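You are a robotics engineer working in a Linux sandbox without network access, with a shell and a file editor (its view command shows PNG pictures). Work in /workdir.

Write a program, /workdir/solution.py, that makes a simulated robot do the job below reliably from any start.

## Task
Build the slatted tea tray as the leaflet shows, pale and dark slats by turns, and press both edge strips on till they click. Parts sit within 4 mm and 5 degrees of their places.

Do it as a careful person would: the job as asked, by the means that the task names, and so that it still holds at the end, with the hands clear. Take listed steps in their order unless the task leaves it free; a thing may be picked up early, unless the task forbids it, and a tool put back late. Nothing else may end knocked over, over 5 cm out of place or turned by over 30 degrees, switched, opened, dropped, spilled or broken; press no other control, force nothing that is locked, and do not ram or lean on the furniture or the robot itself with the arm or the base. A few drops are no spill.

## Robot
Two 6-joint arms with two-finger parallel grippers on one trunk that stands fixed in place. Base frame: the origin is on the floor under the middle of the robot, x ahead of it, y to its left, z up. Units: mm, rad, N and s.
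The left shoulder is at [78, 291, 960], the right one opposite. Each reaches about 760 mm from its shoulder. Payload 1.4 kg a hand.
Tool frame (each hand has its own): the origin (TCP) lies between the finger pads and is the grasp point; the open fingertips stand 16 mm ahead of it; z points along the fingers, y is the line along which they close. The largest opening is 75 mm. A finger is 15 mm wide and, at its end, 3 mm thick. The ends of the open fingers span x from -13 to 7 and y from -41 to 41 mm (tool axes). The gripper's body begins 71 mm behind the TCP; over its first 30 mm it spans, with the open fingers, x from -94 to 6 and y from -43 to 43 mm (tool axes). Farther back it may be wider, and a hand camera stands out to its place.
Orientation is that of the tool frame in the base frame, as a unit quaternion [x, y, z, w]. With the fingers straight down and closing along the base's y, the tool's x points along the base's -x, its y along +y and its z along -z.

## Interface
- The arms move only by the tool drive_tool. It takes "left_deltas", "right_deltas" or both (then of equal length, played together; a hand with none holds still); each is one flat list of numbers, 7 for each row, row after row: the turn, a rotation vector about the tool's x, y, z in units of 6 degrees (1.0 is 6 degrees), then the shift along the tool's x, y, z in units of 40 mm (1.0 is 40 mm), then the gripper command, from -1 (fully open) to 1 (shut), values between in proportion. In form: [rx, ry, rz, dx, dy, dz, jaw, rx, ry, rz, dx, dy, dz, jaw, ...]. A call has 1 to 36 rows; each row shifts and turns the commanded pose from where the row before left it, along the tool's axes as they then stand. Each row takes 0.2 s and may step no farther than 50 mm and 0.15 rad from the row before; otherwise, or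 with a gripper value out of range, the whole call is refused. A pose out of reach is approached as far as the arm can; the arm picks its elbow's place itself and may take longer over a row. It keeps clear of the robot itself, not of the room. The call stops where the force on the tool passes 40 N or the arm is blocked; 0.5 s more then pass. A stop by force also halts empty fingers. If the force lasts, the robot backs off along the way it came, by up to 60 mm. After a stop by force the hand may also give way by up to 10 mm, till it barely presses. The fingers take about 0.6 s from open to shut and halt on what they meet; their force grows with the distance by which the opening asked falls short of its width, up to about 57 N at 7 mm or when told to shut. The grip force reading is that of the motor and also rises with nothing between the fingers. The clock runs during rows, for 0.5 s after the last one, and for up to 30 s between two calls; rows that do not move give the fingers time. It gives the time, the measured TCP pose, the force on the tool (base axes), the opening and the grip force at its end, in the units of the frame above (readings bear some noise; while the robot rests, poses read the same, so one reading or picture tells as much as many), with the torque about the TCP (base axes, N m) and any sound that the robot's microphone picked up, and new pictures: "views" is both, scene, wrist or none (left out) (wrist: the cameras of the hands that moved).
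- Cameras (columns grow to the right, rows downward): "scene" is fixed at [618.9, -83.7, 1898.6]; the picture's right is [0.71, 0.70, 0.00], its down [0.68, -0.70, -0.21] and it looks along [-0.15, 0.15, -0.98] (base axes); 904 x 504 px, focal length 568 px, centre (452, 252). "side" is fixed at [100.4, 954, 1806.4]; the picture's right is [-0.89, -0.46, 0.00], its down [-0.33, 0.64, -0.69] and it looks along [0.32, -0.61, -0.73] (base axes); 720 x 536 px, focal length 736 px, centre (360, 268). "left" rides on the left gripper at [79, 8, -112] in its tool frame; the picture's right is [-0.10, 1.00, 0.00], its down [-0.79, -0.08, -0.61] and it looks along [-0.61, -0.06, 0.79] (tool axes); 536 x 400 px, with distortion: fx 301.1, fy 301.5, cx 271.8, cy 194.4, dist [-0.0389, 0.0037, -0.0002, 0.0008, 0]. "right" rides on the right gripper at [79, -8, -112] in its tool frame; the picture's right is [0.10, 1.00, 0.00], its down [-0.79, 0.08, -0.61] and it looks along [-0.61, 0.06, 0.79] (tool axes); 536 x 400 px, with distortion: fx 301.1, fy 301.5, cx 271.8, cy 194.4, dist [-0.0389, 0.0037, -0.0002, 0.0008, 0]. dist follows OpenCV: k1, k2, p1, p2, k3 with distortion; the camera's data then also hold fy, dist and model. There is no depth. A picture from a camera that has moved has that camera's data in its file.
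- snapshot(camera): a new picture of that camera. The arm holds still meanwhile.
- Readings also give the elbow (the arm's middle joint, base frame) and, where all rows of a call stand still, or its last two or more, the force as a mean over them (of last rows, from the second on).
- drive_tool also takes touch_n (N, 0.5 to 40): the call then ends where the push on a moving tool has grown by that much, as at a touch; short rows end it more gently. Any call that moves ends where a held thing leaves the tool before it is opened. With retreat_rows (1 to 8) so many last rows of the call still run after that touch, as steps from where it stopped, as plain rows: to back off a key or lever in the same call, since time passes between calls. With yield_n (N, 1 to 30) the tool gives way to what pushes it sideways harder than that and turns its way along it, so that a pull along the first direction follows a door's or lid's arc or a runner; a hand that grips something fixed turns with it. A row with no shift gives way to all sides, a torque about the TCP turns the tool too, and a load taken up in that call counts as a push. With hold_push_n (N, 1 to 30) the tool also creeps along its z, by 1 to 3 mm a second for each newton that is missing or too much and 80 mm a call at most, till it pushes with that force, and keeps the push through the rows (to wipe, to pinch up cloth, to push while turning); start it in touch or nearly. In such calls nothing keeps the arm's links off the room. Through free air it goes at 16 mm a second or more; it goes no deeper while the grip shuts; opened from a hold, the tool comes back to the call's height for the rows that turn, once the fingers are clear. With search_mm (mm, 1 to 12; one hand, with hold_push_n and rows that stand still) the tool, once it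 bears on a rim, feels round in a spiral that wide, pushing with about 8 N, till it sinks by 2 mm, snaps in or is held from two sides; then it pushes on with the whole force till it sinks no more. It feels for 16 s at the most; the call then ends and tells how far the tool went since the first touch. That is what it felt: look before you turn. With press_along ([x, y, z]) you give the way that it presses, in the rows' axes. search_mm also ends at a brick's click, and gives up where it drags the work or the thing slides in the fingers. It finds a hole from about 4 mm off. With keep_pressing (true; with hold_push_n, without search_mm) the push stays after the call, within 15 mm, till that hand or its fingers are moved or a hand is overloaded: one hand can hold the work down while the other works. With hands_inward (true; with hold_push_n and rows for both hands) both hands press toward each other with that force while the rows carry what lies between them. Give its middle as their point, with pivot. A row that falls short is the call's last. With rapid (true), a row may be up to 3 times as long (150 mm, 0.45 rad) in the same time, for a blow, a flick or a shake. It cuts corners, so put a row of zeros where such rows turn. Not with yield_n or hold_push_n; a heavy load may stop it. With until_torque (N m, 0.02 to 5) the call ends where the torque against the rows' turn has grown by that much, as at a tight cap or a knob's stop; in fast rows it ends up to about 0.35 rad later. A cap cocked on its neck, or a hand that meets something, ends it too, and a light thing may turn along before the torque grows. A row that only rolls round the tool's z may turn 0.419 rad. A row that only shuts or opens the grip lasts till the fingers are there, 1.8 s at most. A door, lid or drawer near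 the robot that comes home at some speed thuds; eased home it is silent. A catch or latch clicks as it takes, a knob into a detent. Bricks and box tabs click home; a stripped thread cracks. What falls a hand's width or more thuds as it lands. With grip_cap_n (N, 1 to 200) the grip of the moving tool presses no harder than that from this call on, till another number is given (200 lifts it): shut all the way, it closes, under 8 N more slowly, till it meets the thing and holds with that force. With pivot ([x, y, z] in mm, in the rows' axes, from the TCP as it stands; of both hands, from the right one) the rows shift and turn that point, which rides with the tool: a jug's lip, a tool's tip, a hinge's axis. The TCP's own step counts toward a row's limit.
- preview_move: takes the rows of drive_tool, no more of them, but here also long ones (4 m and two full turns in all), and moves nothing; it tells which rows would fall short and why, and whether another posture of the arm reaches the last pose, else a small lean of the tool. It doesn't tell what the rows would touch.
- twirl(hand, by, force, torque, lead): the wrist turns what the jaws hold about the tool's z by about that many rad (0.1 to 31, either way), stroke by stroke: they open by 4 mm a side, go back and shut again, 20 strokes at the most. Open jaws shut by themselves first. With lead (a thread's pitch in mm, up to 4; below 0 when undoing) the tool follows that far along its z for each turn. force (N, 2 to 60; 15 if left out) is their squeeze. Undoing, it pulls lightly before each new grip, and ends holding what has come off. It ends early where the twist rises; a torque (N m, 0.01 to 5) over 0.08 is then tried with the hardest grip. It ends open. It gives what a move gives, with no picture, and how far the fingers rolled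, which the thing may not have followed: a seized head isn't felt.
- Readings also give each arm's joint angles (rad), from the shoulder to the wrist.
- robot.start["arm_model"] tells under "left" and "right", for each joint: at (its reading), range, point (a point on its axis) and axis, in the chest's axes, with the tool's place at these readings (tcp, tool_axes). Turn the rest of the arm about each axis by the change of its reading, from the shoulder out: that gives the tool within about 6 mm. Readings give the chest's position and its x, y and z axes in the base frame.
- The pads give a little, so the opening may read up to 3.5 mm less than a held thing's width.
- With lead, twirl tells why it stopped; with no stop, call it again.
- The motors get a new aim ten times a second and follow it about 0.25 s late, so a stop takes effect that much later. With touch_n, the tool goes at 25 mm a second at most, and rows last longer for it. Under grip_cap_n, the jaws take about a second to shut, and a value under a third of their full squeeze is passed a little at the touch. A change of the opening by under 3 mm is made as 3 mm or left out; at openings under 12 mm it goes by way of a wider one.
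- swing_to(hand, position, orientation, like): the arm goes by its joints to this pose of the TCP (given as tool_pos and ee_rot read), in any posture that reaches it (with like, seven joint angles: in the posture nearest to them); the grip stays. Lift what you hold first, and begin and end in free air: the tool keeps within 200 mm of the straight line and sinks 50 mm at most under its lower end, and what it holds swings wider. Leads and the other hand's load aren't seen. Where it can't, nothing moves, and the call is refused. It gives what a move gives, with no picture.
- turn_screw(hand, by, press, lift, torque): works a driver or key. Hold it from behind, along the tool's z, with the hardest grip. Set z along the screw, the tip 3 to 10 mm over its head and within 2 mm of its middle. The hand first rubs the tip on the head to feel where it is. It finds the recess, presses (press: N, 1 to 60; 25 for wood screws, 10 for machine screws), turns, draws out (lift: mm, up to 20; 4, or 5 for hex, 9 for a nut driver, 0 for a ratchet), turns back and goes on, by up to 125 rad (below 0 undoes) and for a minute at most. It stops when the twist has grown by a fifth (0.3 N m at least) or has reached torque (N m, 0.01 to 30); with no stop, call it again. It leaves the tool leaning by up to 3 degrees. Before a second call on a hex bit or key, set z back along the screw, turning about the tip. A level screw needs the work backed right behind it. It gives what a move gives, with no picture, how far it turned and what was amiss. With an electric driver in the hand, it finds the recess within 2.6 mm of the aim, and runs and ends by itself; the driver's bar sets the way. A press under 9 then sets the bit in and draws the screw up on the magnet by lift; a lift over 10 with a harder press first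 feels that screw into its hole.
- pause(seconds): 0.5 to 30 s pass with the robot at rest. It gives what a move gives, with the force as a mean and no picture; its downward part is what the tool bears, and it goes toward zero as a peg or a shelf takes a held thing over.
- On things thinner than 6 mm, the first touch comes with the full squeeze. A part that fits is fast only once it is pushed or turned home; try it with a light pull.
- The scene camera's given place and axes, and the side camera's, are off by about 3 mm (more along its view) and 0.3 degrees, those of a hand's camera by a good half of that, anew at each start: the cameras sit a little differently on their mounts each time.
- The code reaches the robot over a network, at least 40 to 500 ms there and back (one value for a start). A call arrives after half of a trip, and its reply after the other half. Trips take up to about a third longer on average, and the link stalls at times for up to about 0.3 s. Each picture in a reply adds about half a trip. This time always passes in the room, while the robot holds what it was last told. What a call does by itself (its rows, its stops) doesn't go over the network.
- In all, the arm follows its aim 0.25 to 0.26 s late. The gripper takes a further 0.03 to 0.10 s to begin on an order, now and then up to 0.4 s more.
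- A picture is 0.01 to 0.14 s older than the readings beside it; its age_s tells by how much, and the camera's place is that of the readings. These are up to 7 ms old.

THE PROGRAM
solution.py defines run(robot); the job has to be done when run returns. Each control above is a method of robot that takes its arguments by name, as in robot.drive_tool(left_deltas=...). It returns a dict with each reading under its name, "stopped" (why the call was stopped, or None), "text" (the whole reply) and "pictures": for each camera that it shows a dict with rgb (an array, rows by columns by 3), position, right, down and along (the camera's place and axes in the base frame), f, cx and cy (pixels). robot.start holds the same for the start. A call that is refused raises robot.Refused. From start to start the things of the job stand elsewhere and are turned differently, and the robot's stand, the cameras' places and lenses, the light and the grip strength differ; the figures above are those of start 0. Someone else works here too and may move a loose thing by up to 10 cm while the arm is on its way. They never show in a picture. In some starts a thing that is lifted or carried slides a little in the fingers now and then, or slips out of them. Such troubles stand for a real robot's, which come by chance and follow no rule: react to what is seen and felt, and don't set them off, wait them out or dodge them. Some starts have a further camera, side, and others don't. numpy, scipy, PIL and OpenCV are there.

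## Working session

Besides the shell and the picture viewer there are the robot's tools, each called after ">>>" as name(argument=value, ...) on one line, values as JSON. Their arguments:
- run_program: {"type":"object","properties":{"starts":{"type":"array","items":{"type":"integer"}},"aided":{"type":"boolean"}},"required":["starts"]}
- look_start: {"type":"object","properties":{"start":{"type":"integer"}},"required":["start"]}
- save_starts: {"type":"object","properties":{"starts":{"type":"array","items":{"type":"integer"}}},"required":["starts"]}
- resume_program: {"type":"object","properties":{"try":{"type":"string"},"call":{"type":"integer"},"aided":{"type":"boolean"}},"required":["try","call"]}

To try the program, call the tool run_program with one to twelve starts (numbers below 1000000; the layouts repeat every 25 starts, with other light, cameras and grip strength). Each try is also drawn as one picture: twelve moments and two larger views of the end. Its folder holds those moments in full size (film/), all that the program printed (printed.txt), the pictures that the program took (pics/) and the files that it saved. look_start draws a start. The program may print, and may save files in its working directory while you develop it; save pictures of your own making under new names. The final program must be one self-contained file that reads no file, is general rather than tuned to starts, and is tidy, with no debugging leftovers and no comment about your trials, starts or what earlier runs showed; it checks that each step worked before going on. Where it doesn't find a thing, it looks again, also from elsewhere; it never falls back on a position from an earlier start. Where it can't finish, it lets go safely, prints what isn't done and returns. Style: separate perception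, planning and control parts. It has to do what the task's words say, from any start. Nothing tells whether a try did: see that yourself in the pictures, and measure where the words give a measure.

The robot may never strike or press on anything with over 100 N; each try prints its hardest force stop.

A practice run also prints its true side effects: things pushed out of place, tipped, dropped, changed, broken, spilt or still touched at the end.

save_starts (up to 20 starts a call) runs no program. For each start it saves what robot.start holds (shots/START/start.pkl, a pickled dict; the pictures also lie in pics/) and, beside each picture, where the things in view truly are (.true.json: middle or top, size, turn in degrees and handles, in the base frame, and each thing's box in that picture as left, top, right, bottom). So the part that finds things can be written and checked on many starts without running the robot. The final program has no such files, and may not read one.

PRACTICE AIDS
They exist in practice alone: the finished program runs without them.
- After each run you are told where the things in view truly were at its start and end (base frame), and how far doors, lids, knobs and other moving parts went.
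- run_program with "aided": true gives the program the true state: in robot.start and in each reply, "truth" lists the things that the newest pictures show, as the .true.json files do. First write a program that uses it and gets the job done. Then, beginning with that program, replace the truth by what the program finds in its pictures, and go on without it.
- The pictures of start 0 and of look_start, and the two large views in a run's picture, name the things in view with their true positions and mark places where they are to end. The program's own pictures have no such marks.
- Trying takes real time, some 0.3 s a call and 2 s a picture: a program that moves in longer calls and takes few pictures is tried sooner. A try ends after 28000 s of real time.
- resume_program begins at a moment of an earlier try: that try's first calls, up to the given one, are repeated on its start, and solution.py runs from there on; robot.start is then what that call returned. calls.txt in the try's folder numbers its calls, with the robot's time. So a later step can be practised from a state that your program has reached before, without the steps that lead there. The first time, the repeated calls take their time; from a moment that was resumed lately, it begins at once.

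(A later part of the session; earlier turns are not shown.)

```bash
cd /workdir; ls; ls runs 2>/dev/null | tail -20; diff -r src /tmp/src_051 && echo same; wc -l src/*.py
```

```text
dev
pics
runs
shots
solution.py
src
src_old
start0
truth_all.txt
050_start133
050_start14
050_start148
050_start2
051_start14
051_start2
051_start21
051_start9
052_start150
052_start151
052_start153
052_start154
052_start155
052_start156
052_start157
052_start160
052_start161
052_start162
052_start163
052_start165
same
   162 src/a_head.py
   157 src/b_models.py
   317 src/c_fit.py
   152 src/d_survey.py
   139 src/e_kinematics.py
   319 src/f_world.py
   453 src/g_plan.py
   223 src/h_control.py
   520 src/i_job.py
  2442 total
```

```bash
cd /workdir; cat dev/summ.py; python3 dev/summ.py 052_start155 | head -150
```

```text
import sys,glob,re
for run in sys.argv[1:]:
  for d in sorted(glob.glob('/workdir/runs/%s*'%run)):
    print('==',d.split('/')[-1]); cur=None
    def flush():
        if cur: print('L%d %s | %ds c%d in%d w%d lk%s%s %s'%(cur['l'],cur['h'],cur['t1']-cur['t'],cur['c'],cur['i'],cur['w'],cur['k0'],'-%d'%cur['k'] if cur['k'] else '',cur['x']))
    n=0
    for l in open(d+'/trace.txt'):
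        if not l.strip(): continue
        n+=1; m=re.match(r' *([\d.]+) #(\d+) ( *)(.*)',l)
        if not m: continue
        t,body=float(m[1]),re.sub(r' +',' ',m[4]).replace('[ ','[').replace(' ]',']')
        if len(m[3])<=1 and re.match('carry_out|pull_frame|hook|press_strip|recover|survey|look_round',body):
            flush(); body=re.sub(r'\.\d\b','',body).replace('carry_out ','').replace(' 740|','|'); body=re.sub(r' open\d+| c\d.*|edge |drip ','',body)
            cur=dict(h=body,t=t,t1=t,c=0,i=0,w=0,k=0,k0='',x='',l=n); continue
        if not cur: continue
        cur['t1']=t
        if body.startswith('.'):
            cur['c']+=1
            if 'HEARD' in body: cur['x']+=' '+body.split('HEARD ')[1].upper()
        elif body.startswith('_work_in'): cur['i']+=1
        elif body.startswith('follow'): cur['w']+=1
        elif body.startswith('HIGH'): cur['x']+=' HIGH'
        elif body.startswith('SLID'): cur['x']+=' '+re.sub(r'\.\d','',body)
        elif body.startswith('LOOK'):
            cur['k']=int(body.split()[1]); cur['k0']=cur['k0'] or cur['k']
            if 'FAILED' in body: cur['x']+=' FAILED%d'%cur['k']
            s=re.search(r'seat\[[^\]]*\]',body)
            if s and 'seat' not in cur['x']:
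                v=[abs(float(x)) for x in s[0][5:-1].split()]
                if max(v)>2: cur['x']+=' '+s[0]
        elif body.startswith('MISHAP'): cur['x']+=' !'+body[7:60]
    flush()
== 052_start155
L1 survey | 66s c10 in0 w0 lk1-6 
L20 pan(491 495|-3) left off0 p35 ->(574 131 752|-91) pl0 | 48s c19 in1 w0 lk7-12  HIGH seat[2.1 1.2 -2.6 2.1 1.4 -0.2]
L49 strip(419 154|-89) left off0 p15 ->(490 436|0) plNone | 27s c12 in0 w0 lk13-16 
L68 strip(338 155|89) left off0 p15 ->(472 490|0) plNone | 29s c13 in0 w0 lk17-20 
L88 pull_frame (418 129|90) | 23s c10 in0 w0 lk21-22 
L101 bearer(536 376|2) left off0 p10 ->(465 127 775|-90) pl0 | 163s c77 in3 w17 lk23-32 
L211 bearer(489 335|-0) left off0 p10 ->(385 128 775|-90) pl1 | 45s c23 in1 w0 lk33-38 
L244 pale slat(347 -158|85) right off0 p10 ->(424 17 788|-0) pl0 | 52s c23 in1 w2 lk39-44 
L279 pale slat(503 -145|-85) right off0 p20 ->(425 91 788|-0) pl1 | 54s c24 in1 w1 lk45-50 
L314 pale slat(402 -137|85) left off7 p20 ->(426 165 788|-0) pl2 | 70s c26 in1 w2 lk51-56 
L352 pale slat(447 -139|-90) left off7 p30 ->(426 239 788|-0) pl3 | 65s c22 in2 w1 lk57-64 
L388 dark slat(551 -153|-92) right off0 p10 ->(425 53 788|-0) pl0 | 63s c27 in1 w3 lk65-70 
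L428 dark slat(600 -159 739|-88) right off0 p38 ->(400 -68|0) plNone | 13s c2 in0 w0 lk71-74  FAILED73 !the dark slat is not where it was
L436 recover | 19s c6 in0 w0 lk 
L445 dark slat(601 -158|90) right off0 p43 ->(400 -68|0) plNone | 14s c1 in0 w0 lk75-75  !right arm: stopped in row 8 (right hand): the force o
L450 recover | 11s c5 in0 w0 lk 
L458 dark slat(602 -159|91) right off-17 p47 ->(400 -86|-15) plNone | 15s c3 in0 w0 lk76-77  !right arm: stopped in row 1 (right hand): the force o
L466 recover | 11s c5 in0 w0 lk 
L474 hook dark slat(604 -159|91) | 36s c11 in0 w0 lk78-79 
L491 dark slat(518 -169|91) right off0 p30 ->(426 127 788|-0) pl1 | 54s c20 in1 w1 lk80-85 
L522 hook dark slat(766 -137 739|-79) | 20s c7 in0 w0 lk86-87  !right arm: stopped in row 3 (right hand): the force o
L535 recover | 18s c6 in0 w0 lk 
L544 hook dark slat(766 -136 739|-79) | 37s c10 in0 w0 lk88-89 
L560 hook dark slat(666 -154|-88) | 34s c7 in0 w0 lk90-91 
L573 dark slat(548 -171|-83) right off0 p15 ->(400 -68|0) plNone | 37s c13 in0 w0 lk92-95 
L593 dark slat(399 -67|-0) left off0 p10 ->(425 202 788|-0) pl2 | 60s c20 in1 w0 lk96-101 
L623 strip(491 436 739|0) left off0 p10 ->(349 129 800|-90) pl1 | 39s c19 in1 w0 lk102-107 
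L652 press_strip strip(349 129 802|-90) | 14s c7 in0 w0 lk108-108  SNAP
L661 strip(471 489|0) left off0 p10 ->(501 128 801|-90) pl0 | 40s c21 in1 w0 lk109-114 
L692 press_strip strip(501 127 802|-90) | 38s c16 in0 w0 lk115-115  SNAP
```

```bash
cd /workdir; sed -n 420,560p runs/052_start155/trace.txt | cut -c1-230
```

```text
 702.8 #428     . r [418.7  53.8 810.7] e [-2.8  2.9 15.6] [0.9 0.2 0.5] F [-6.8 -7.5  4.5] o22.9 [-2.8 -0.3  6.7 -2.8  0.3  6.3]
 704.5 #429    . r [420.8  53.6 822.3] e [0.2 1.  1.4] [0.2 0.1 0.2] F [-6.2 -6.9 -1. ] o22.9 [-0.7 -0.6 18.1 -0.7 -0.4 18. ]
 706.5 #430    . r [422.3  54.2 805.1] e [ 1.5  1.3 10. ] [ 0.4 -0.2  0. ] F [2.5 2.1 3.6] o22.9 [1.  0.3 0.6 1.  0.2 1.4]
 706.5 #432   LOOK 69 ok r[-0.6 -0.9 -0.7][-0.  -0.   0.1] l[ 0.3 -0.  -0. ][-0. -0. -0.] grip[0.5 0.1 0.2][-0.1  1.3 -0.1] off[ 2.2 -0.1  3.3  2.2 -0.5  0.8] M69 fr82 dr73 pa73 da69
 708.7 #433   . r [422.4  52.8 806. ] e [1.3 0.8 4.4] [ 0.4 -0.2  0. ] F [-2.4 -3.7  0.1] o22.9 [ 1.5 -1.   3.2  1.5 -1.5  0.9]
 710.1 #434   . r [422.6  53.1 804.9] e [1.6 1.  3. ] [ 0.4 -0.1  0. ] F [-3.4 -3.1 -0.5] o31.9 
 711.5 #435   . r [419.6  50.9 836.3] e [-2.7  1.2 -4.8] [-0.6  0.4  0.2] F [-5.  -5.7 -2.8] o31.9 
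 711.5 #438   LOOK 70 ok r[0.3 0.3 0.5][ 0.  -0.  -0.1] l[-0.1  0.1 -0. ][ 0.  0. -0.] seat[ 0.8 -0.3 -0.   0.8 -0.3 -0.4] M83 fr84 be74
 711.5 #438  carry_out dark slat(600.7 -159.2 739.9|-88.8) right off0 p38 open42 ->(400.0 -68.0 740.0|0.0) plNone c1.5/0.0
 720.5 #439   . r [ 588.6 -169.1  841.8] e [-1.9  0.2 -2.6] [-0.3  0.8 -0. ] F [-10.6   0.3  -2. ] o41.9 
 720.5 #440   LOOK 71 ok r[7.4 3.6 2.1][-1.3  0.2 -0.1] M5 fr56 da7 da5
 720.5 #442   LOOK 72 ok r[-4.9  2.3 -0.7][ 1.  -0.5 -0. ] M100 fr66* ed35 pa72 da100*
 725.1 #443   . r [ 598.9 -168.9  776.1] e [-2.6 -1.4 -1.8] [-0.1  0.6  0.1] F [-38.7  -1.9  -0.8] o42.0  room4/4 q [  6.3  76.6   0.   28.7  65.6  50.6 -82.1]
 725.1 #446   LOOK 73 FAILED r[0.5 2.4 0.8][-0.4 -0.4 -0.4] M5 fr24 ed16 da0 da5
 725.1 #447   LOOK 74 ok r[0.7 3.1 0.4][-0.4 -0.4 -0.5] M12 fr41 da12
 725.1 #447   MISHAP the dark slat is not where it was
 725.1 #447  recover
 728.3 #448   . l [278.4 289.  929.7] e [-0.7  0.8 -0.2] [-0.  0.  0.] F [-1.3 -0.8 -0.5] o74.7 
 729.1 #449   . l [278.6 290.5 929.9] e [0.1 1.6 0.2] [ 0.  -0.2  0. ] F [-0.1 -0.5 -0.6] o74.7 
 730.4 #450   . r [ 587.9 -170.1  768.2] e [-1.9 -0.6  0. ] [0.  0.4 0. ] F [ 3.  -0.1  0.6] o41.9  room4/4 q [  6.5  77.3   0.   28.8  66.8  50.7 -82.1]
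 732.2 #451   . r [ 583.8 -171.2  834.8] e [ 7.   0.9 -9.1] [ 0.  -1.4  0.2] F [-3.8  1.  -2.4] o41.9  room4/4 q [  6.2  69.9   0.   28.6  73.4  50.6 -82.8]
 732.2 #451   survey
 737.6 #452    . l [177.9 521.3 989.5] e [ 0.7  0.4 -0.9] [ 0.1  0.1 -0.6] F [-0.3 -2.2 -1.1] o74.7 
 744.6 #453    . r [ 175.7 -525.8  994.6] e [ 1.9 -2.6  4.4] [-0.1  1.1  0.7] F [ 2.1 -1.5  0.6] o41.9 
 744.6 #455    SURVEY frame(425.2 127.7 740.2|89.5) seated edge strip(491.1 435.8 740.0|0.1) edge strip(471.7 489.9 740.0|0.2) seated seated seated seated seated seated dark slat(766.2 -138.3 740.0|-79.5) dark slat(601.0 -158.9 74
 744.6 #455  carry_out dark slat(601.0 -158.9 740.0|90.6) right off0 p43 open42 ->(400.0 -68.0 740.0|0.0) plNone c1.3/0.0
 755.1 #456   . r [ 587.5 -175.4  835.7] e [-6.3 -4.4 -8.5] [-0.4  1.6 -0.4] F [-11.8  -0.2  -1.3] o41.9 
 755.1 #458   LOOK 75 ok r[ 0.9  1.4 -1. ][ 0.2 -0.4  0.1] M100 fr65 pa71 da100*
 758.8 #459    TEXT t: 758.8 | right_tool_pos: [615.0, -161.4, 794.9] | right_joint angles: [0.091, 1.333, 0.0, 0.511, 1.11, 0.775, -1.461] | right joints allow a turn about the tool's z of: [0.0, -0.524] | stops so far: 1, the ha
 758.8 #459    MISHAP right arm: stopped in row 8 (right hand): the force on the tool passed its limit at 40 N (the readings are from after the stop); the commanded pose is now the measured one
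 758.8 #459  recover
 759.7 #460   . l [178.2 521.8 989.6] e [0.5 0.4 0.1] [ 0.1 -0.1 -0.4] F [-0.1 -1.  -1. ] o74.7 
 760.5 #461   . l [178.1 522.2 989.4] e [ 0.5  0.1 -0.1] [ 0.1  0.1 -0.3] F [0.3 3.  2.1] o74.7 
 761.3 #462   . r [ 611.1 -165.5  787.5] e [3.  0.4 4.2] [ 0.  -0.9 -0. ] F [-0.7 -0.5 -1.5] o41.9  room5/5 q [  5.2  76.    0.   29.2  63.1  44.5 -83.7]
 762.9 #463   . r [ 598.  -167.3  834.5] e [-4.8  0.2 -9.5] [-0.5  1.6 -0. ] F [-18.6  -1.   -4.9] o41.9  room4/4 q [  5.1  71.    0.   28.4  70.6  44.8 -83.7]
 762.9 #463   survey
 770.0 #464    . r [ 179.3 -520.6  988.9] e [ 1.3  0.6 -0.5] [-0.1 -1.4  0.5] F [ 1.5  1.  -0.5] o41.9 
 770.0 #466    SURVEY frame(425.2 127.8 740.2|89.4) seated edge strip(491.1 435.7 740.0|0.1) edge strip(471.6 489.8 740.0|0.1) seated seated seated seated seated seated dark slat(766.4 -137.9 740.0|-79.6) dark slat(602.9 -159.5 74
 770.0 #466  carry_out dark slat(602.9 -159.5 740.0|91.2) right off-17 p47 open42 ->(400.0 -86.0 740.0|-15.0) plNone c2.0/0.0
 779.2 #467   . r [ 596.4 -157.6  849.9] e [ 2.8 -1.9  7. ] [-0.5 -1.2 -0.4] F [-14.2  -0.1  -0.7] o41.9 
 779.2 #470   LOOK 76 ok r[ 0.5  1.5 -0.4][ 0.1 -0.3  0.2] M100 fr67
 782.6 #471   . r [ 608.4 -151.3  786.6] e [ 5.3 -0.4 10.4] [-0.2 -1.4 -0.2] F [ 1.6 -0.9  0.1] o41.9  room6/6 q [  6.   75.5   0.   31.3  60.6  41.9 -81.5]
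 782.6 #473   LOOK 77 ok r[-1.7  2.7 -1.7][ 0.   0.4 -0.2] M100 fr47 ed17
 784.8 #474   . r [ 604.6 -147.9  786. ] e [ 5.8  1.7 17.6] [ 0.4 -2.   0. ] F [-30.1  -0.4   2. ] o41.9  room3/3 q [  5.9  78.4   0.   26.6  63.5  40.7 -81.7]
 785.7 #475    TEXT t: 785.7 | right_tool_pos: [601.8, -140.8, 782.2] | right_joint angles: [0.099, 1.382, 0.0, 0.503, 1.114, 0.66, -1.429] | right joints allow a turn about the tool's z of: [0.0, -0.524] | stops so far: 2, the ha
 785.7 #475    MISHAP right arm: stopped in row 1 (right hand): the force on the tool passed its limit at 40 N (the readings are from after the stop); the commanded pose is now the measured one
 785.7 #475  recover
 786.5 #476   . l [178.2 521.9 989.4] e [-0.3 -0.1 -0.1] [-0.3 -0.  -0.1] F [ 0.4  0.6 -0.4] o74.7 
 787.3 #477   . l [177.9 522.1 989.3] e [-0.4  0.2  0. ] [ 0.1  0.1 -0.2] F [ 0.7  0.1 -1.2] o74.7 
 788.1 #478   . r [ 597.5 -143.5  784.2] e [ 5.3  0.3 11.4] [-0.1 -1.6  0. ] F [ 7.5 -0.5 -0.6] o41.9  room5/4 q [  5.7  78.    0.   28.6  63.5  38.  -81.9]
 790.0 #479   . r [ 592.6 -145.8  849.2] e [ 2.5 -0.3  7.3] [-0.7 -1.1 -0.2] F [-6.   0.4 -2.1] o41.9  room4/4 q [  5.7  70.5   0.   28.6  70.   38.8 -82. ]
 790.0 #479   survey
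 797.0 #480    . r [ 174.  -518.3  990.3] e [-1.4  2.9  1.9] [-0.8 -1.9  0.5] F [ 0.6 -0.7 -0.1] o41.9 
 797.0 #482    SURVEY frame(425.5 127.6 740.2|89.5) seated edge strip(491.0 435.6 740.0|0.0) edge strip(471.6 489.8 740.0|0.1) seated seated seated seated seated seated dark slat(767.2 -138.0 740.0|-79.8) dark slat(604.1 -159.1 74
 797.0 #482  hook dark slat(604.1 -159.1 740.0|91.1)
 797.0 #482   push right [ 623.6 -159.6  760.1] [ 98.9   1.2 -12.9] by [-101.1  -13.9    0. ] c0.4
 807.5 #483   . r [ 616.9 -173.9  836.7] e [ -1.6 -10.6  -6.9] [-0.7  1.4 -1.3] F [-8.9 -2.5 -2.3] o0.0  room7/6 q [ 17.4  67.7   0.   31.6  63.8  89.5 -79.5]
 807.5 #484   LOOK 78 ok r[4.6 4.8 3.1][-0.6  0.1 -0.1] M86 fr92
 810.5 #485   . r [ 632.  -155.6  807. ] e [ 8.3  2.9 12.2] [ 0.6 -1.7  0.3] F [ 2.9 -0.1  0.8] o0.0  room8/5 q [ 18.9  71.7   0.   30.2  57.2  89.2 -79.6]
 810.5 #486   LOOK 79 ok r[-0.5 -1.7 -3.5][ 0.6 -0.1  0.1] M100 fr100
 812.7 #487   . r [ 626.9 -155.8  778.4] e [4.4 3.2 2. ] [ 0.3 -0.8  0.5] F [ 1.5  0.8 -1. ] o0.0 
 813.6 #488   . r [ 625.4 -156.8  782.8] e [6.2 3.1 6.6] [ 0.6 -1.4  0.6] F [-13.6  -5.    0.5] o0.0 
 814.4 #489   . r [ 627.3 -156.7  784.9] e [ 8.9  6.3 11.4] [ 0.6 -2.1  0.6] F [5.4 3.1 0.6] o0.0 
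 815.3 #490   . r [ 620.3 -158.7  773.1] e [6.3 4.3 5.5] [ 0.5 -1.3  0.5] F [-11.5  -2.6  -0.1] o0.0 
 816.2 #491   . r [ 625.  -157.2  781. ] e [8.2 5.8 8.7] [ 0.5 -1.5  0.7] F [13.2  5.  -0.2] o0.0 
 818.2 #492   . r [ 626.5 -156.7  760.1] e [10.   7.1 13.1] [ 0.7 -1.9  0.8] F [-0.4 -0.6  1.1] o0.0 
 822.7 #493   . r [ 530.9 -172.6  755.2] e [14.5  4.6  7.1] [ 0.5 -2.6  0.7] F [ 3.2  1.4 -0.4] o0.0 
 824.1 #494   . r [ 537.4 -170.5  779.8] e [6.5 3.  1.9] [ 0.2 -0.9  0.5] F [-6.  -2.1 -0.2] o0.0 
 824.1 #494   survey
 833.3 #496    . r [ 185.  -522.3  980.6] e [ 8.1 -1.3 -8.1] [ 0.3 -1.3  1.1] F [ 1.2 -2.   1.1] o0.0 
 833.3 #498    SURVEY frame(426.1 127.6 740.2|89.8) seated edge strip(491.0 435.6 740.0|0.0) edge strip(471.6 489.8 740.0|0.1) seated seated seated seated seated seated dark slat(767.9 -137.5 740.0|-79.2) dark slat(518.1 -169.7 74
 833.3 #498  carry_out dark slat(518.1 -169.7 740.0|91.9) right off0 p30 open42 ->(426.1 127.6 788.5|-0.2) pl1 c0.0/0.0
 843.2 #499   . r [ 523.7 -181.6  849.2] e [ 3.2 -4.3  4.6] [ 0.1 -0.2 -1. ] F [-3.9 -1.2  0.2] o42.2 
 843.2 #500   LOOK 80 ok r[-0.2 -3.  -1.3][ 0.4 -0.3  0.3] M98 fr75 pa48 da98*
 846.5 #501   . r [ 518.8 -179.3  782.6] e [ 3.9 -3.1  6.1] [ 0.3 -0.4 -0.8] F [0.1 0.  0.3] o42.2 
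 846.5 #502   LOOK 81 ok r[-0.2 -1.  -1.1][0.1 0.2 0. ] M96 fr79
 848.2 #503   . r [ 517.4 -177.9  778.1] e [ 3.9 -3.7  5.3] [ 0.3 -0.3 -1. ] F [-10.   -1.1   1.2] o42.2 
 849.0 #504   . r [ 517.9 -176.   778.6] e [ 4.6 -3.3  5.5] [ 0.3 -0.2 -0.9] F [-1.7  0.2  0.4] o42.2 
 850.4 #505   . r [ 517.5 -176.   762.8] e [ 4.9 -3.2  6.4] [ 0.4 -0.4 -1. ] F [0.1 0.2 1. ] o42.2 
 851.6 #506   . r [ 517.2 -175.5  756.7] e [ 3.9 -2.9  8.4] [ 0.4 -0.3 -0.8] F [-0.1 -0.8  2.9] o42.2 
 851.6 #506   tool right [0. 0. 0.]
 852.4 #507   . r [ 517.1 -175.2  757.3] e [ 3.7 -2.6  4.4] [ 0.4 -0.3 -0.8] F [-1.1 -0.3  1.1] o42.2 
 853.8 #508   . r [ 516.3 -175.3  757. ] e [ 3.1 -2.6  4.3] [ 0.4 -0.3 -0.8] F [ 2.2 -0.7  0.8] o22.9 
 859.8 #509   . l [278.9 363.3 930.2] e [-0.8  1.9  0.7] [ 0.5 -0.2  0.1] F [-0.2  0.1  0.1] o74.7 
 868.5 #511   . r [428.  127.8 852.1] e [ 5.8 -2.4  4.5] [ 0.1  0.2 -0.6] F [-1.7 -4.4 -0.9] o22.9 [ 8.7  0.6 42.8  8.5 -0.1 51. ]
 868.5 #514   tool right [ 0. -0.  0.]
 868.5 #514   LOOK 82 ok r[-1.4  0.7  1. ][-0.2  0.1 -0.1] l[-0.7 -0.9  0.8][-0.1 -0.1  0. ] grip[-1.   0.1  1. ][ 0.7 -0.4 -0.2] off[ 9.2  1.5 43.5  8.9  1.2 52.3] M85 fr86 be73 da85
 872.2 #515   . r [424.  127.4 827.7] e [ 4.6 -1.8  2.9] [ 0.1  0.2 -0.3] F [ 1.2  2.3 -0.7] o22.9 [ 3.5 -0.4 19.1  3.3  0.  27.6]
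 873.3 #516   . r [423.4 126.3 825.2] e [ 4.6 -3.1  1.8] [ 0.   0.2 -0.5] F [ -7.4 -13.7  -0.4] o22.9 [ 2.9 -1.3 16.6  2.6 -1.6 25.2]
 874.1 #517   . r [424.6 128.3 828.2] e [ 5.8 -2.5  3.8] [ 0.1  0.  -0.5] F [-3.  -4.  -0.2] o22.9 [ 4.2  0.8 19.4  3.9  0.5 28.5]
 874.1 #519   LOOK 83 ok r[-0.1 -0.2  0.4][0.  0.1 0. ] l[-0.1 -0.1 -0. ][-0. -0. -0.] grip[-0.1  0.  -0. ][-0.3 -0.   0.1] off[ 4.1  0.7 20.1  3.8  0.6 28.7] M78 fr87 be74 pa74 da78
 874.1 #519   _work_in  
 877.2 #520    . r [423.1 127.7 814.3] e [ 5.5 -1.6  7.3] [ 0.1 -0.1 -0.6] F [-0.2 -1.7  0.3] o22.9 [ 2.3  0.2  5.6  2.  -0.  14.3]
 878.0 #521    . r [419.4 131.5 812.1] e [ 6.9 -0.6  7. ] [ 0.1 -1.3 -0.6] F [ 4.4  6.4 -1.2] o22.9 [-2.2  3.5  5.9 -2.3  4.2  9.2]
 878.0 #521    follow 
 881.8 #522     . r [419.5 128.2 807.7] e [6.7 0.2 4.8] [ 0.5 -0.6 -0.7] F [-2.8 -3.3 -0.2] o22.9 [-2.2  0.8  2.4 -2.2  0.4  3.9]
 883.0 #523    . r [420.9 128.1 803.3] e [ 4.5 -0.1  9.2] [ 0.3 -0.4 -0.5] F [1.4 3.4 0.8] o22.9 [-0.9  0.7 -1.9 -0.9  0.3 -0.7]
 883.0 #525   LOOK 84 ok r[ 0.1 -0.2 -0.1][ 0. -0. -0.] l[-0.   0.1  0. ][-0.   0.   0.1] grip[-0.3  0.  -0.1][-0.1  0.4 -0. ] off[-0.8  0.6 -0.5 -0.8  0.3 -0.5] M89 fr86 pa71 da89
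 885.4 #526   . r [420.6 126.4 803.7] e [ 3.7 -0.2  4.5] [ 0.  -0.4 -0.5] F [-4.8 -8.7 -1.9] o22.9 [-1.8 -1.1 -1.  -1.8 -1.6 -1. ]
 886.8 #527   . r [420.1 126.9 803.4] e [ 4.  -0.9  3.5] [ 0.  -0.  -0.5] F [-2.2 -0.9  0. ] o31.9 
 888.2 #528   . r [418.5 125.7 840.6] e [ 4.  -1.6  0.1] [-0.2  0.3 -0.4] F [ 4.   5.4 -1. ] o31.9 
 888.2 #530   LOOK 85 ok r[ 0.1 -0.4  0.9][ 0.  -0.1  0. ] l[ 0.2 -0.1 -0. ][ 0.  0. -0.] seat[-1.2 -0.  -0.4 -1.2 -0.1 -0.4] M91 fr87 pa74
 888.2 #530  hook dark slat(766.3 -137.0 739.9|-79.1)
 888.2 #530   push right [ 775.7 -135.7  752.9] [ 93.6   7.9 -57.7] by [-127.2  -26.9   -0. ] c2.3
 897.6 #531   . r [ 775.9 -139.2  838.7] e [ 1.2 -3.3  0.6] [ 0.3  0.1 -0.4] F [ 8.7  2.4 -0.2] o0.0 
 897.6 #532   LOOK 86 ok r[ 0.3 -3.1 -1.5][ 0.3 -0.1 -0.2] M97 
 900.7 #533   . r [ 779.1 -139.9  797. ] e [ 2.9 -4.2  9.1] [ 0.3 -0.6 -0.5] F [-6.5 -2.5  1.1] o0.0 
 900.7 #534   LOOK 87 ok r[ 0.2 -0.3 -1.1][-0.  -0.   0.1] M91 
 902.9 #535   . r [ 780.7 -139.9  781.1] e [ 4.6 -6.2 10.2] [ 0.4 -0.8 -0.7] F [12.3  4.  -3.2] o0.0 
 903.8 #536   . r [ 775.7 -140.3  767.1] e [ 3.7 -7.8  6. ] [ 0.4 -0.3 -0.8] F [ 7.   1.5 -0.8] o0.0 
 904.6 #537   . r [ 775.8 -135.3  770.5] e [ 2.8 -6.8  5. ] [ 0.5  0.1 -0.9] F [-3.2 -1.   0.6] o0.0 
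 906.6 #538   . r [ 780.6 -134.6  758.5] e [ 7.4 -7.5 17.1] [ 0.7 -1.3 -1. ] F [-2.5 -0.7 -0.6] o0.0  room5/4 q [ 17.3  90.6   0.   28.9  -3.7  92.5 -81.3]
 908.0 #539   . r [ 782.  -133.5  758. ] e [ 8.3 -4.2 23.1] [ 1.  -2.1 -0.7] F [-3.8 -1.7  3. ] o0.0  room4/4 q [ 17.5  91.4   0.   27.9  -4.2  92.5 -81.3]
 909.1 #540    TEXT t: 909.1 | right_tool_pos: [781.5, -126.9, 777.1] | right_joint angles: [0.307, 1.6, 0.0, 0.51, -0.129, 1.625, -1.424] | right joints allow a turn about the tool's z of: [0.524, -0.524] | stops so far: 3, the h
 909.1 #540    MISHAP right arm: stopped in row 3 (right hand): the force on the tool passed its limit at 40 N (the readings are from after the stop); the commanded pose is now the measured one
 909.1 #540  recover
 910.0 #541   . l [278.1 362.  928.9] e [-1.1  0.5  0.1] [0.2 0.1 0.1] F [0.6 1.  1.2] o74.7 
 910.8 #542   . l [277.8 361.8 929.2] e [-0.6  0.8  0.3] [-0.1 -0.1  0. ] F [1.8 1.  1. ] o74.7 
 911.6 #543   . r [ 784.8 -133.1  760. ] e [ 2.1 -0.1  4.2] [ 0.3 -0.5 -0. ] F [12.8  4.6 -4.2] o0.0  room5/4 q [ 17.5  91.8   0.   28.5  -7.4  93.1 -81.7]
 913.6 #544   . r [ 783.5 -132.1  833.8] e [-0.4  0.5 -0.7] [0.1 0.7 0. ] F [-13.3  -4.4   1.1] o0.0 
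 913.6 #544   survey
 919.7 #545    . l [177.8 520.5 990.7] e [1.  0.  0.1] [ 0.4 -0.1 -0.6] F [-0.1 -2.3 -1.6] o74.7 
 927.1 #546    . r [ 182.4 -524.2  994.9] e [ 3.6 -3.8  5.6] [0.2 0.5 0.7] F [ 0.7 -0.9  0.1] o0.0 
 927.1 #548    SURVEY frame(425.9 127.8 740.3|89.5) seated edge strip(490.9 435.9 739.9|-0.2) edge strip(471.6 489.8 740.0|0.1) seated seated seated seated seated seated dark slat(766.8 -136.7 739.9|-79.6) seated seated
 927.1 #548  hook dark slat(766.8 -136.7 739.9|-79.6)
 927.1 #548   push right [ 775.8 -135.7  752.2] [ 92.7   8.9 -60.6] by [-127.3  -26.4   -0. ] c2.4
 936.2 #549   . r [ 778.7 -141.1  849.6] e [ 1.3 -2.2 10.3] [ 0.7 -0.2 -0.3] F [-6.4 -1.   0.9] o0.0 
 936.2 #550   LOOK 88 ok r[ 1.1 -1.5 -1.5][-0.   0.1 -0.1] M94 
 939.2 #551   . r [ 777.7 -135.6  796.6] e [ 1.6 -0.8  9.3] [ 0.6  0.3 -0. ] F [ 0.  -0.9 -0.2] o0.0 
 939.2 #552   LOOK 89 ok r[ 0.2  0.9 -0.6][-0.2 -0.   0.1] M93 
 941.4 #553   . r [ 777.7 -134.5  780.5] e [ 1.3 -0.2 10.5] [ 0.8 -0.   0. ] F [-6.1 -2.2  1.8] o0.0 
 942.4 #554   . r [ 776.7 -134.9  772.7] e [ 1.2  0.5 10.9] [ 0.8 -0.  -0. ] F [11.9  3.3 -3.3] o0.0 
 944.4 #555   . r [ 780.6 -133.7  759.3] e [ 4.7  1.4 19. ] [ 1.  -1.4 -0.1] F [-5.7 -1.8  2.9] o0.0 
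 945.8 #556   . r [ 782.  -133.2  758.3] e [ 6.1  1.9 24.2] [ 1.1 -1.8 -0.2] F [-5.7 -1.6  3.1] o0.0 
 947.2 #557   . r [ 783.3 -132.4  757.7] e [ 7.1  2.2 29.4] [ 1.2 -2.4 -0.1] F [-1.9 -0.9  3.8] o0.0  room6/6 q [ 17.6  91.1   0.   31.7 -11.3  92.8 -81.7]
 952.6 #558   . r [ 663.1 -156.7  761.9] e [14.7  4.6 35.9] [ 1.6 -4.9  0.3] F [ 2.5 -0.4  0.5] o0.0 
 954.6 #559   . r [ 665.8 -155.2  784.5] e [-1.6 -0.6  1.2] [0.3 1.  0.1] F [ 4.   1.1 -5. ] o0.0 
 954.6 #559   survey
 964.2 #561    . r [ 181.8 -523.7  995. ] e [ 3.6 -2.8  5.5] [0.4 0.6 0.7] F [ 1.5 -1.5  0.6] o0.0 
 964.2 #563    SURVEY frame(425.9 127.8 740.3|89.5) seated edge strip(490.9 435.9 739.9|-0.2) edge strip(471.6 489.8 740.0|0.1) seated seated seated seated seated seated dark slat(666.1 -154.2 740.0|-88.1) seated seated
 964.2 #563  hook dark slat(666.1 -154.2 740.0|-88.1)
```

```bash
cd /workdir; cat src/i_job.py
```

```text
# ======================================================================================
# Control: the hands' skills
# ======================================================================================

class Worker:
    """Carries out plans, looking before and after each step."""

    def __init__(self, robot):
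        self.robot, self.world = robot, World(robot.start)
        self.arms = {hand: Arm(robot, self.world, hand) for hand in self.world.hands}
        self.calibrated = False

    def look(self, *hands, lengthwise=None):
        return self.world.look({hand: self.arms[hand].picture() for hand in hands}, lengthwise)

    def look_for(self, part, *hands):
        """Looks, twice if need be, and makes sure that the part is where it is thought to be."""
        lengthwise = None if part.kind is FRAME else part
        if not any(self.look(*hands, lengthwise=lengthwise) and self.world.sees(part) for _ in range(2)):
            (part if part.state == LOOSE else self.world.frame).lose()
            raise Mishap(f"the {part.kind.name} is not where it was")

    def go(self, hand, tool):
        if np.linalg.norm((hand.pose - tool)[:3, 3]) > 25:
            self.arms[hand].travel(tool)

    def park(self, hand):
        self.go(hand, park_pose(hand))

    def approach(self, hand, tool, watch=None):
        """Goes over a pose, after the other hand has made way; that one may watch from a pose."""
        other = self.world.other(hand)

        def crowded(own, others):
            return hand.side * (own[1, 3] - others[1, 3]) < 200 and np.linalg.norm((own - others)[:2, 3]) < 330

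        if watch is not None:
            self.arms[other].set_opening(75)
        if watch is not None and not crowded(hand.pose, watch):
            self.go(other, watch)
        elif crowded(tool, other.pose):
            self.park(other)
        self.arms[hand].travel(tool)
        if watch is not None:
            self.go(other, watch)

    def survey(self):
        """Finds all that lies loose: with the fixed cameras, and what these miss with the hands' own."""
        world = self.world
        for hand in world.hands:
            self.park(hand)
        world.survey([world.fixed_view(name, self.robot.snapshot(camera=name)["pictures"][name])
                      for name in world.cameras])
        if world.those(LOST) or not self.calibrated:
            self.look_round()
        world.trust_unmoved()

    def look_round(self):
        """Each hand looks over its half of the table, which also calibrates it."""
        world = self.world
        for hand in world.hands:
            self.arms[hand].set_opening(75)
            for tool in lookout_poses(world, hand):
                self.arms[hand].travel(tool)
                picture = self.arms[hand].picture()
                if (world.look({hand: picture}) or self.calibrated) and world.those(LOST):
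                    world.seek([world.hand_view(hand, picture)])
            self.park(hand)
        self.calibrated = True

    def recover(self):
        """Frees both hands after a mishap, and finds out how things stand."""
        for hand in self.world.hands:
            self._back_off(hand)
        for hand in self.world.hands:
            if hand.load:
                self.put_down(hand).lose()
        self.survey()

    def _back_off(self, hand):
        arm = self.arms[hand]
        if arm.overstretched:
            arm.bend_elbow()
        arm.relax()
        if not hand.load and arm.jaw > 0.9 and hand.opening > 4:
            arm.open_to(hand.opening + 12)
        arm.rise()

    def withdraw(self):
        """Ends with the hands empty and clear of the work, as far as that can be done."""
        for hand, _ in itertools.product(self.world.hands, range(2)):
            try:
                if hand.load or hand.tips_height() < CLEAR_Z - TABLE_Z:
                    self._back_off(hand)
                if hand.load:
                    self.put_down(hand)
                self.park(hand)
            except Mishap as mishap:
                print(f"Setback: {mishap}")

    def put_down(self, hand, next_grasp=None):
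        """Lays the load wherever there is room, and returns it."""
        part, where = hand.load, plan_put_down(self.world, hand, next_grasp)
        if where is None:
            raise Mishap(f"there is no room to lay the {part.kind.name} down")
        self.lay_down(hand, where)
        return part

    def take(self, part, stance):
        hand, kind = stance.grasp.hand, part.kind
        arm = self.arms[hand]
        part.node.local = stance.where

        def tool(rise=0.0):
            return shifted(part.pose @ stance.grasp.tool, rise * UP)

        arm.set_opening(stance.opening)
        self.approach(hand, tool())
        self.look_for(part, hand)
        arm.slide(tool(kind.size[2] + 8), rests=1)
        self.look_for(part, hand)
        arm.settle(tool(kind.size[2] + 8), 1.5, 1.0 * DEG)
        arm.slide(tool(4), pace=8)
        arm.settle(tool(4), 2.0, 1.2 * DEG, tries=2, upright=0.7)
        self._touch_down(hand, tool(), on_table=kind is not PAN)
        if hand.pose[2, 3] > tool(7)[2, 3]:
            part.lose()
            raise Mishap(f"the fingers did not get down round the {kind.name}")
        arm.open_to(0)
        if abs(hand.opening - kind.grip_width) > 4:
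            part.lose()
            raise Mishap(f"the fingers did not close on the {kind.name}")
        hand.take_load(part)

    def _touch_down(self, hand, tool, on_table):
        """Lowers the fingertips till they rest lightly on what is under them."""
        arm = self.arms[hand]
        arm.trim[2] = -3.5
        arm.slide(shifted(tool, -6 * UP), pace=6)
        if on_table and abs(hand.tips_height()) < 6:
            hand.tips_on_table()
        arm.ease()

    def let_go(self, hand, opening):
        part, hand.load = hand.load, None
        self.arms[hand].open_to(opening)
        return part

    def lay_down(self, hand, where):
        """Sets the load on the table and lets go."""
        arm, part = self.arms[hand], hand.load
        self.approach(hand, hand.laying(where))
        self.look(hand, lengthwise=part)
        tool = hand.laying(where)
        arm.slide(shifted(tool, 8 * UP))
        if arm.lag > (20 if hand.load_tilt() < 10 * DEG else 45):
            self.world.foreign |= part.footprint(where)
            raise Mishap(f"something is in the way of the {part.kind.name}")
        arm.settle(shifted(tool, 8 * UP), 1.5, 0.7 * DEG, upright=4)
        arm.trim[2] = max(arm.trim[2], -9)
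        arm.slide(shifted(tool, -2.5 * UP), pace=5)
        rest = flat_pose(*part.pose[:2, 3], where[2, 3], yaw_of(part.pose))
        self.let_go(hand, part.kind.grip_width + 10).put(LOOSE, rest, lying(3, 2))
        arm.rise()
        self.look_for(part, hand)

    def carry_out(self, transfer):
        hand = transfer.take.grasp.hand
        self.take(transfer.part, transfer.take)
        if transfer.place is None:
            self.lay_down(hand, transfer.leave.where)
        else:
            self.seat(hand, transfer)

    def seat(self, hand, transfer):
        """Lines the load up over its place in the frame, works it in, and lets go."""
        world, arm, part, watcher = self.world, self.arms[hand], hand.load, self.world.other(hand)
        fitting = Fitting(world, part, transfer.place, transfer.leave.where)
        self.approach(hand, fitting.tool(fitting.hover()), watch_pose(watcher, fitting.pose[:3, 3]))
        for _ in range(4):
            self._line_up(hand, fitting)
            if self._lower_in(hand, fitting):
                break
            arm.slide(fitting.tool(fitting.hover(28)), pace=8, room=arm.CALM_ROOM)
        else:
            raise Mishap(f"the {part.kind.name} does not go in")
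        arm.ease()
        rest = shifted(fitting.pose, part.kind.rest_z * UP)
        self.let_go(hand, transfer.leave.opening).put(SEATED, rest, NEW_SEAT_SPREAD, world.frame.node)
        part.place, part.confirmed = transfer.place, False
        arm.rise()
        self.look_for(part, hand, watcher)
        part.confirmed = True

    def inspect(self, part):
        """Looks from both sides at a part that was let go in its place. If it is not there, seeks it on the table."""
        for hand in self.world.hands:
            self.arms[hand].set_opening(75)
            self.go(hand, watch_pose(hand, part.pose[:3, 3]))
        self.look_for(self.world.frame, *self.world.hands)
        part.confirmed = self.world.sees(part)
        if not part.confirmed:
            part.lose()
            self.survey()
        if part.state == LOST:
            raise Impasse(f"one {part.kind.name} does not lie right in the frame")

    def _look_at_load(self, hand):
        """Looks with both hands, twice if need be, and makes sure of the frame and the load."""
        world, part = self.world, hand.load
        for _ in range(2):
            frame_seen = self.look(hand, world.other(hand), lengthwise=part) and world.sees(world.frame)
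            if frame_seen and world.sees(part):
                return
        if frame_seen:
            raise Mishap(f"the {part.kind.name} has shifted in the fingers")
        world.frame.lose()
        raise Mishap("the frame is not where it was")

    def _line_up(self, hand, fitting):
        """Comes down over the place, and steers till both hands' cameras show the load in line."""
        arm, hover = self.arms[hand], fitting.hover()

        def in_line(tolerance):
            miss = fitting.offsets() - hover
            return (np.abs(miss[:, :2]) < tolerance).all() and miss[:, 2].mean() < 3 and np.ptp(miss[:, 2]) < 3

        self._look_at_load(hand)
        tool = fitting.tool(fitting.hover(-fitting.hover(0)[0, 2]))
        room = min(hand.room(tool), hand.room(fitting.tool(hover)))
        if room < 4 or clearance(self.world, tool, hand.opening) < -2 or hand.load_tilt() > 24 * DEG:
            raise Mishap(f"the {fitting.kind.name} lies askew in the fingers")
        for _ in range(3):
            for _ in range(3):
                if not in_line(1.0):
                    arm.steer(fitting.tool(hover))
                if arm.lag > 12:
                    raise Mishap(f"something is in the way of the {fitting.kind.name}")
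            self._look_at_load(hand)
            if in_line(2.5):
                break

    def _lower_in(self, hand, fitting):
        """Works the load in, and once more if the pictures show it caught but not down. Tells whether it is in."""
        for _ in range(2):
            if not self._work_in(self.arms[hand], fitting):
                return False
            self._look_at_load(hand)
            if fitting.is_down() or not fitting.inside().all():
                break
        return fitting.is_in()

    def _work_in(self, arm, fitting):
        """Lands the load lightly, again and again, till both ends are in and down. Tells whether they are."""
        search, misses = (0, 0, 1.2, -1.2, 2.4, -2.4), 0
        for _ in range(18):
            start, goal, doubtful = fitting.next_landing(search[misses])
            ends_in, height = fitting.inside().sum(), fitting.heights().max()

            def got_on():
                return fitting.inside().sum() > ends_in if ends_in < 2 else fitting.heights().max() < height - 4

            if misses or (ends_in < 2 and (fitting.heights() < start[:, 2] - 3)[doubtful].any()):
                arm.slide(shifted(fitting.tool(start), 9 * UP), pace=8)
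            arm.slide(fitting.tool(goal), pace=5)
            if fitting.is_down() and (not got_on() or fitting.heights().max() < fitting.kind.rest_z + 1.5):
                return True
            landed = fitting.offsets()
            arm.trim += 0.6 * miss_between(fitting.tool(landed), fitting.tool(np.c_[goal[:, :2], landed[:, 2]]))
            if not got_on():
                arm.follow([fitting.tool(offsets) for offsets in fitting.sweep(goal, doubtful)])
            misses = 0 if got_on() else misses + 1
            if misses == len(search):
                break
        return False

    def pull_frame(self, goal):
        """Grips a wall of the frame and slides it over the table toward the goal."""
        frame, pull = self.world.frame, plan_pull(self.world, goal)
        if pull is None:
            raise Mishap("no hand reaches the frame")
        hand, arm = pull.hand, self.arms[pull.hand]
        arm.set_opening(pull.opening)
        self.approach(hand, frame.pose @ pull.grip)
        self.look_for(frame, hand)
        arm.slide(shifted(frame.pose @ pull.grip, 22 * UP), pace=10)
        arm.settle(shifted(frame.pose @ pull.grip, 22 * UP), 2.0, 1.5 * DEG, tries=2)
        arm.slide(frame.pose @ pull.grip, pace=8)
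        arm.settle(frame.pose @ pull.grip, 2.5, 1.5 * DEG, tries=2)
        arm.open_to(0)
        if abs(hand.opening - pull.wall) > 4:
            raise Mishap("the fingers did not close on the frame's wall")
        held = inverse(hand.pose) @ frame.pose
        arm.slide(pull.goal @ pull.grip, pace=6)
        arm.settle(pull.goal @ pull.grip, 6.0, 2 * DEG, tries=2, upright=4, gain=0.9)
        arm.relax()
        reached = hand.pose @ held
        frame.put(LOOSE, flat_pose(*reached[:2, 3], TABLE_Z, yaw_of(reached)), lying(5, 3))
        arm.open_to(min(pull.opening, pull.wall + 16))
        arm.rise()
        self.look_for(frame, hand)

    def hook(self, part):
        """Draws a part nearer with the shut fingertips."""
        push = plan_hook(self.world, part)
        if push is None:
            raise Mishap(f"one {part.kind.name} is out of reach")
        hand, planned = push.hand, part.pose
        arm = self.arms[hand]

        def tool(rise):
            return shifted(push.tool, (part.pose - planned)[:3, 3] + rise * UP)

        arm.set_opening(0)
        self.approach(hand, tool(0))
        for rise in (35, 18):
            self.look_for(part, hand)
            arm.slide(tool(rise), pace=8, rests=2)
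        arm.settle(tool(18), 2.0, 1.5 * DEG)
        arm.trim[2] = -3.5
        for depth in (8, 14, 20):
            arm.slide(tool(-depth), pace=5, rests=1)
            if hand.pose[2, 3] < tool(2)[2, 3]:
                break
        arm.slide(shifted(tool(-depth), push.shift), pace=6)
        part.lose()
        arm.slide(shifted(hand.pose, -6 * unit(push.shift) + 25 * UP))
        self.survey()

    def press_strip(self, part):
        """Presses on the middle of the strip, harder and harder, till it clicks home."""
        spot = np.array([0, 0, STRIP.size[2]])
        push = plan_press(self.world, transform(part.pose, spot))
        if push is None:
            raise Mishap("no hand reaches the edge strip")
        hand, arm = push.hand, self.arms[push.hand]
        arm.set_opening(0)
        self.approach(hand, push.tool)
        self.look_for(self.world.frame, hand)
        outward = unit((part.pose - self.world.frame.pose)[:3, 3] * (1, 1, 0))
        tool = fingertips_at(transform(part.pose, spot) + 3 * outward, push.tool[:3, :3])
        arm.slide(shifted(tool, 8 * UP))
        arm.settle(shifted(tool, 8 * UP), 2.0, 1.5 * DEG)
        arm.heard = ""
        try:
            part.vain_presses += arm.press(tool)
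            arm.slide(shifted(tool, 18 * UP), pace=10)
        finally:
            part.clicked = arm.heard_click()
        arm.rise()
        if not part.clicked:
            raise Mishap("the edge strip did not click")

    def turn_over(self, strip):
        """A strip looks alike from both sides, but clicks only the right way up. Lays it down turned over."""
        giver = self._lift_off(strip)
        taker = self.world.other(giver)
        handover = Handover(giver, taker)
        self.put_down(giver, handover.give)
        self.park(taker)
        stance = taking(self.world, strip, handover.give)
        if stance is None:
            raise Mishap("the edge strip cannot be taken so as to turn it over")
        self.take(strip, stance)
        self._hand_over(handover)
        self.park(giver)
        self.arms[taker].travel(handover.level_pose(taker))
        self.put_down(taker)

    def _lift_off(self, strip):
        """Draws a strip off its pegs, unless the frame comes along. Returns the hand that holds it."""
        frame, stance = self.world.frame, plan_take(self.world, strip)
        if stance is None:
            raise Impasse("no hand reaches the edge strip that does not click")
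        hand, arm, seat = stance.grasp.hand, self.arms[stance.grasp.hand], inverse(frame.pose) @ strip.pose
        strip.put(LOOSE, strip.pose, lying(1, 1))
        self.take(strip, stance)
        gripped = hand.pose
        arm.slide(shifted(gripped, 24 * UP), pace=3)
        if not (self.look(hand) and self.world.sees(frame)):
            arm.slide(gripped, pace=3)
            self.let_go(hand, stance.opening).put(SEATED, frame.pose @ seat, NEW_SEAT_SPREAD, frame.node)
            raise Mishap("the edge strip does not come off")
        strip.place, strip.vain_presses = None, 0
        return hand

    def _hand_over(self, handover):
        giver, taker = handover.give.hand, handover.receive.hand
        giving, receiving, aback = self.arms[giver], self.arms[taker], pose((0, 0, -70))
        giving.travel(handover.level_pose(giver))
        giving.travel(handover.offered)
        giving.settle(handover.offered, 3.0, 2 * DEG, upright=1)
        receiving.set_opening(75)
        receiving.travel(handover.accepted @ aback)
        receiving.slide(handover.accepted, pace=8)
        receiving.settle(handover.accepted, 3.0, 2 * DEG, upright=1)
        receiving.open_to(0)
        if abs(taker.opening - STRIP.grip_width) > 4:
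            receiving.open_to(75)
            receiving.slide(handover.accepted @ aback)
            self.park(taker)
            giving.travel(handover.level_pose(giver))
            raise Mishap("the other hand did not get hold of the edge strip")
        strip = self.let_go(giver, 75)
        strip.put(LOOSE, taker.pose @ inverse(handover.receive.tool), None)
        taker.take_load(strip)
        giving.slide(handover.offered @ aback)


# ======================================================================================
# The job
# ======================================================================================

class Job:
    MOST_STEPS, MOST_MISHAPS, MOST_PULLS = 120, 30, 6
    NEAR_ENOUGH, NEAR_FOR_STRIP, NEAR_FOR_PAN = 445, 480, 505       # of the frame's middle, ahead of the robot

    def __init__(self, robot):
        self.worker = Worker(robot)
        self.world = self.worker.world
        self.pulls = 0

    def open_places(self, kind):
        filled = [part.place for part in self.world.those(SEATED, kind)]
        return [place for place in range(kind.count) if place not in filled]

    def make_room(self, kind):
        """One step toward having the frame where the hands reach all of it. Tells whether one was taken.

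        The strips that lie before the frame are laid aside. While there is no room for that, the
        first parts go in where the frame stands, or else the strips and the frame close up.
        """
        world, worker, x = self.world, self.worker, self.world.frame.pose[0, 3]
        strips = sorted(world.those(LOOSE, STRIP), key=lambda part: part.pose[0, 3])
        near_enough = self.NEAR_FOR_STRIP if world.those(SEATED, PALE_SLAT) else self.NEAR_ENOUGH
        if x < near_enough or self.pulls >= self.MOST_PULLS:
            return False
        way = frame_way(world, frame_spot(world, strips))
        strips = [strip for strip in strips if (strip.footprint() & grown(way, 16)).any()]
        for strip in reversed(strips):
            transfer = plan_relay(world, strip, self.open_places(STRIP), grown(way, 12))
            if transfer and transfer.leave.cost < 0.5:
                worker.carry_out(transfer)
                return True
        transfer = plan_direct(world, kind, self.open_places(kind)) if strips and kind in (PAN, BEARER) else None
        if transfer and transfer.leave.grasp.hand.room(transfer.leave.tool) > 18:
            worker.carry_out(transfer)
            return True
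        goal = frame_spot(world)
        for strip in strips if goal[0, 3] > self.NEAR_FOR_PAN else ():
            spot = front_spot(world, strip)
            transfer = None if spot is None else plan_move(world, strip, spot)
            if transfer:
                worker.carry_out(transfer)
                return True
        if goal[0, 3] > x - 15:
            return False
        self.pulls += 1
        worker.pull_frame(goal)
        return True

    def advance(self, kind):
        """One step toward having a further part of this kind in the frame."""
        world, places = self.world, self.open_places(kind)
        parts = sorted(world.those(LOOSE, kind), key=lambda part: part.pose[0, 3])
        if not parts:
            raise Mishap(f"one {kind.name} is not to be seen")
        transfer = plan_direct(world, kind, places) or plan_relay(world, parts[0], places)
        if transfer is None:
            self.worker.hook(parts[0])
            return
        self.worker.carry_out(transfer)

    def step(self):
        """Does the next thing. Tells whether there was one."""
        if self.world.frame.state == LOST:
            raise Mishap("the frame is not to be seen")
        kinds = [kind for kind in LEAFLET_ORDER if self.open_places(kind)]
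        unconfirmed = [part for part in self.world.those(SEATED) if not part.confirmed]
        unpressed = [part for part in self.world.those(SEATED, STRIP) if not part.clicked]
        if unconfirmed:
            self.worker.inspect(unconfirmed[0])
        elif unpressed and kinds in ([], [STRIP]):
            remedy = self.worker.press_strip if unpressed[0].vain_presses < 2 else self.worker.turn_over
            remedy(unpressed[0])
        elif kinds and not self.make_room(kinds[0]):
            self.advance(kinds[0])
        return bool(kinds or unconfirmed or unpressed)

    def do(self):
        mishaps, action = 0, self.worker.survey
        for _ in range(self.MOST_STEPS):
            try:
                if action:
                    action()
                action = None
                if not self.step():
                    break
            except Mishap as mishap:
                print(f"Setback: {mishap}")
                mishaps, action = mishaps + 1, self.worker.recover
                if mishaps > self.MOST_MISHAPS:
                    break
            except Impasse as impasse:
                print(f"Stopping: {impasse}")
                break
        self.worker.withdraw()
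        self.report()

    def report(self):
        undone = [f"{len(self.open_places(kind))} x {kind.name} not in place"
                  for kind in LEAFLET_ORDER if self.open_places(kind)]
        undone += ["edge strip not clicked home" for part in self.world.those(SEATED, STRIP) if not part.clicked]
        print("Not done: " + "; ".join(undone) if undone else "The tray is built.")


def run(robot):
    Job(robot).do()
```

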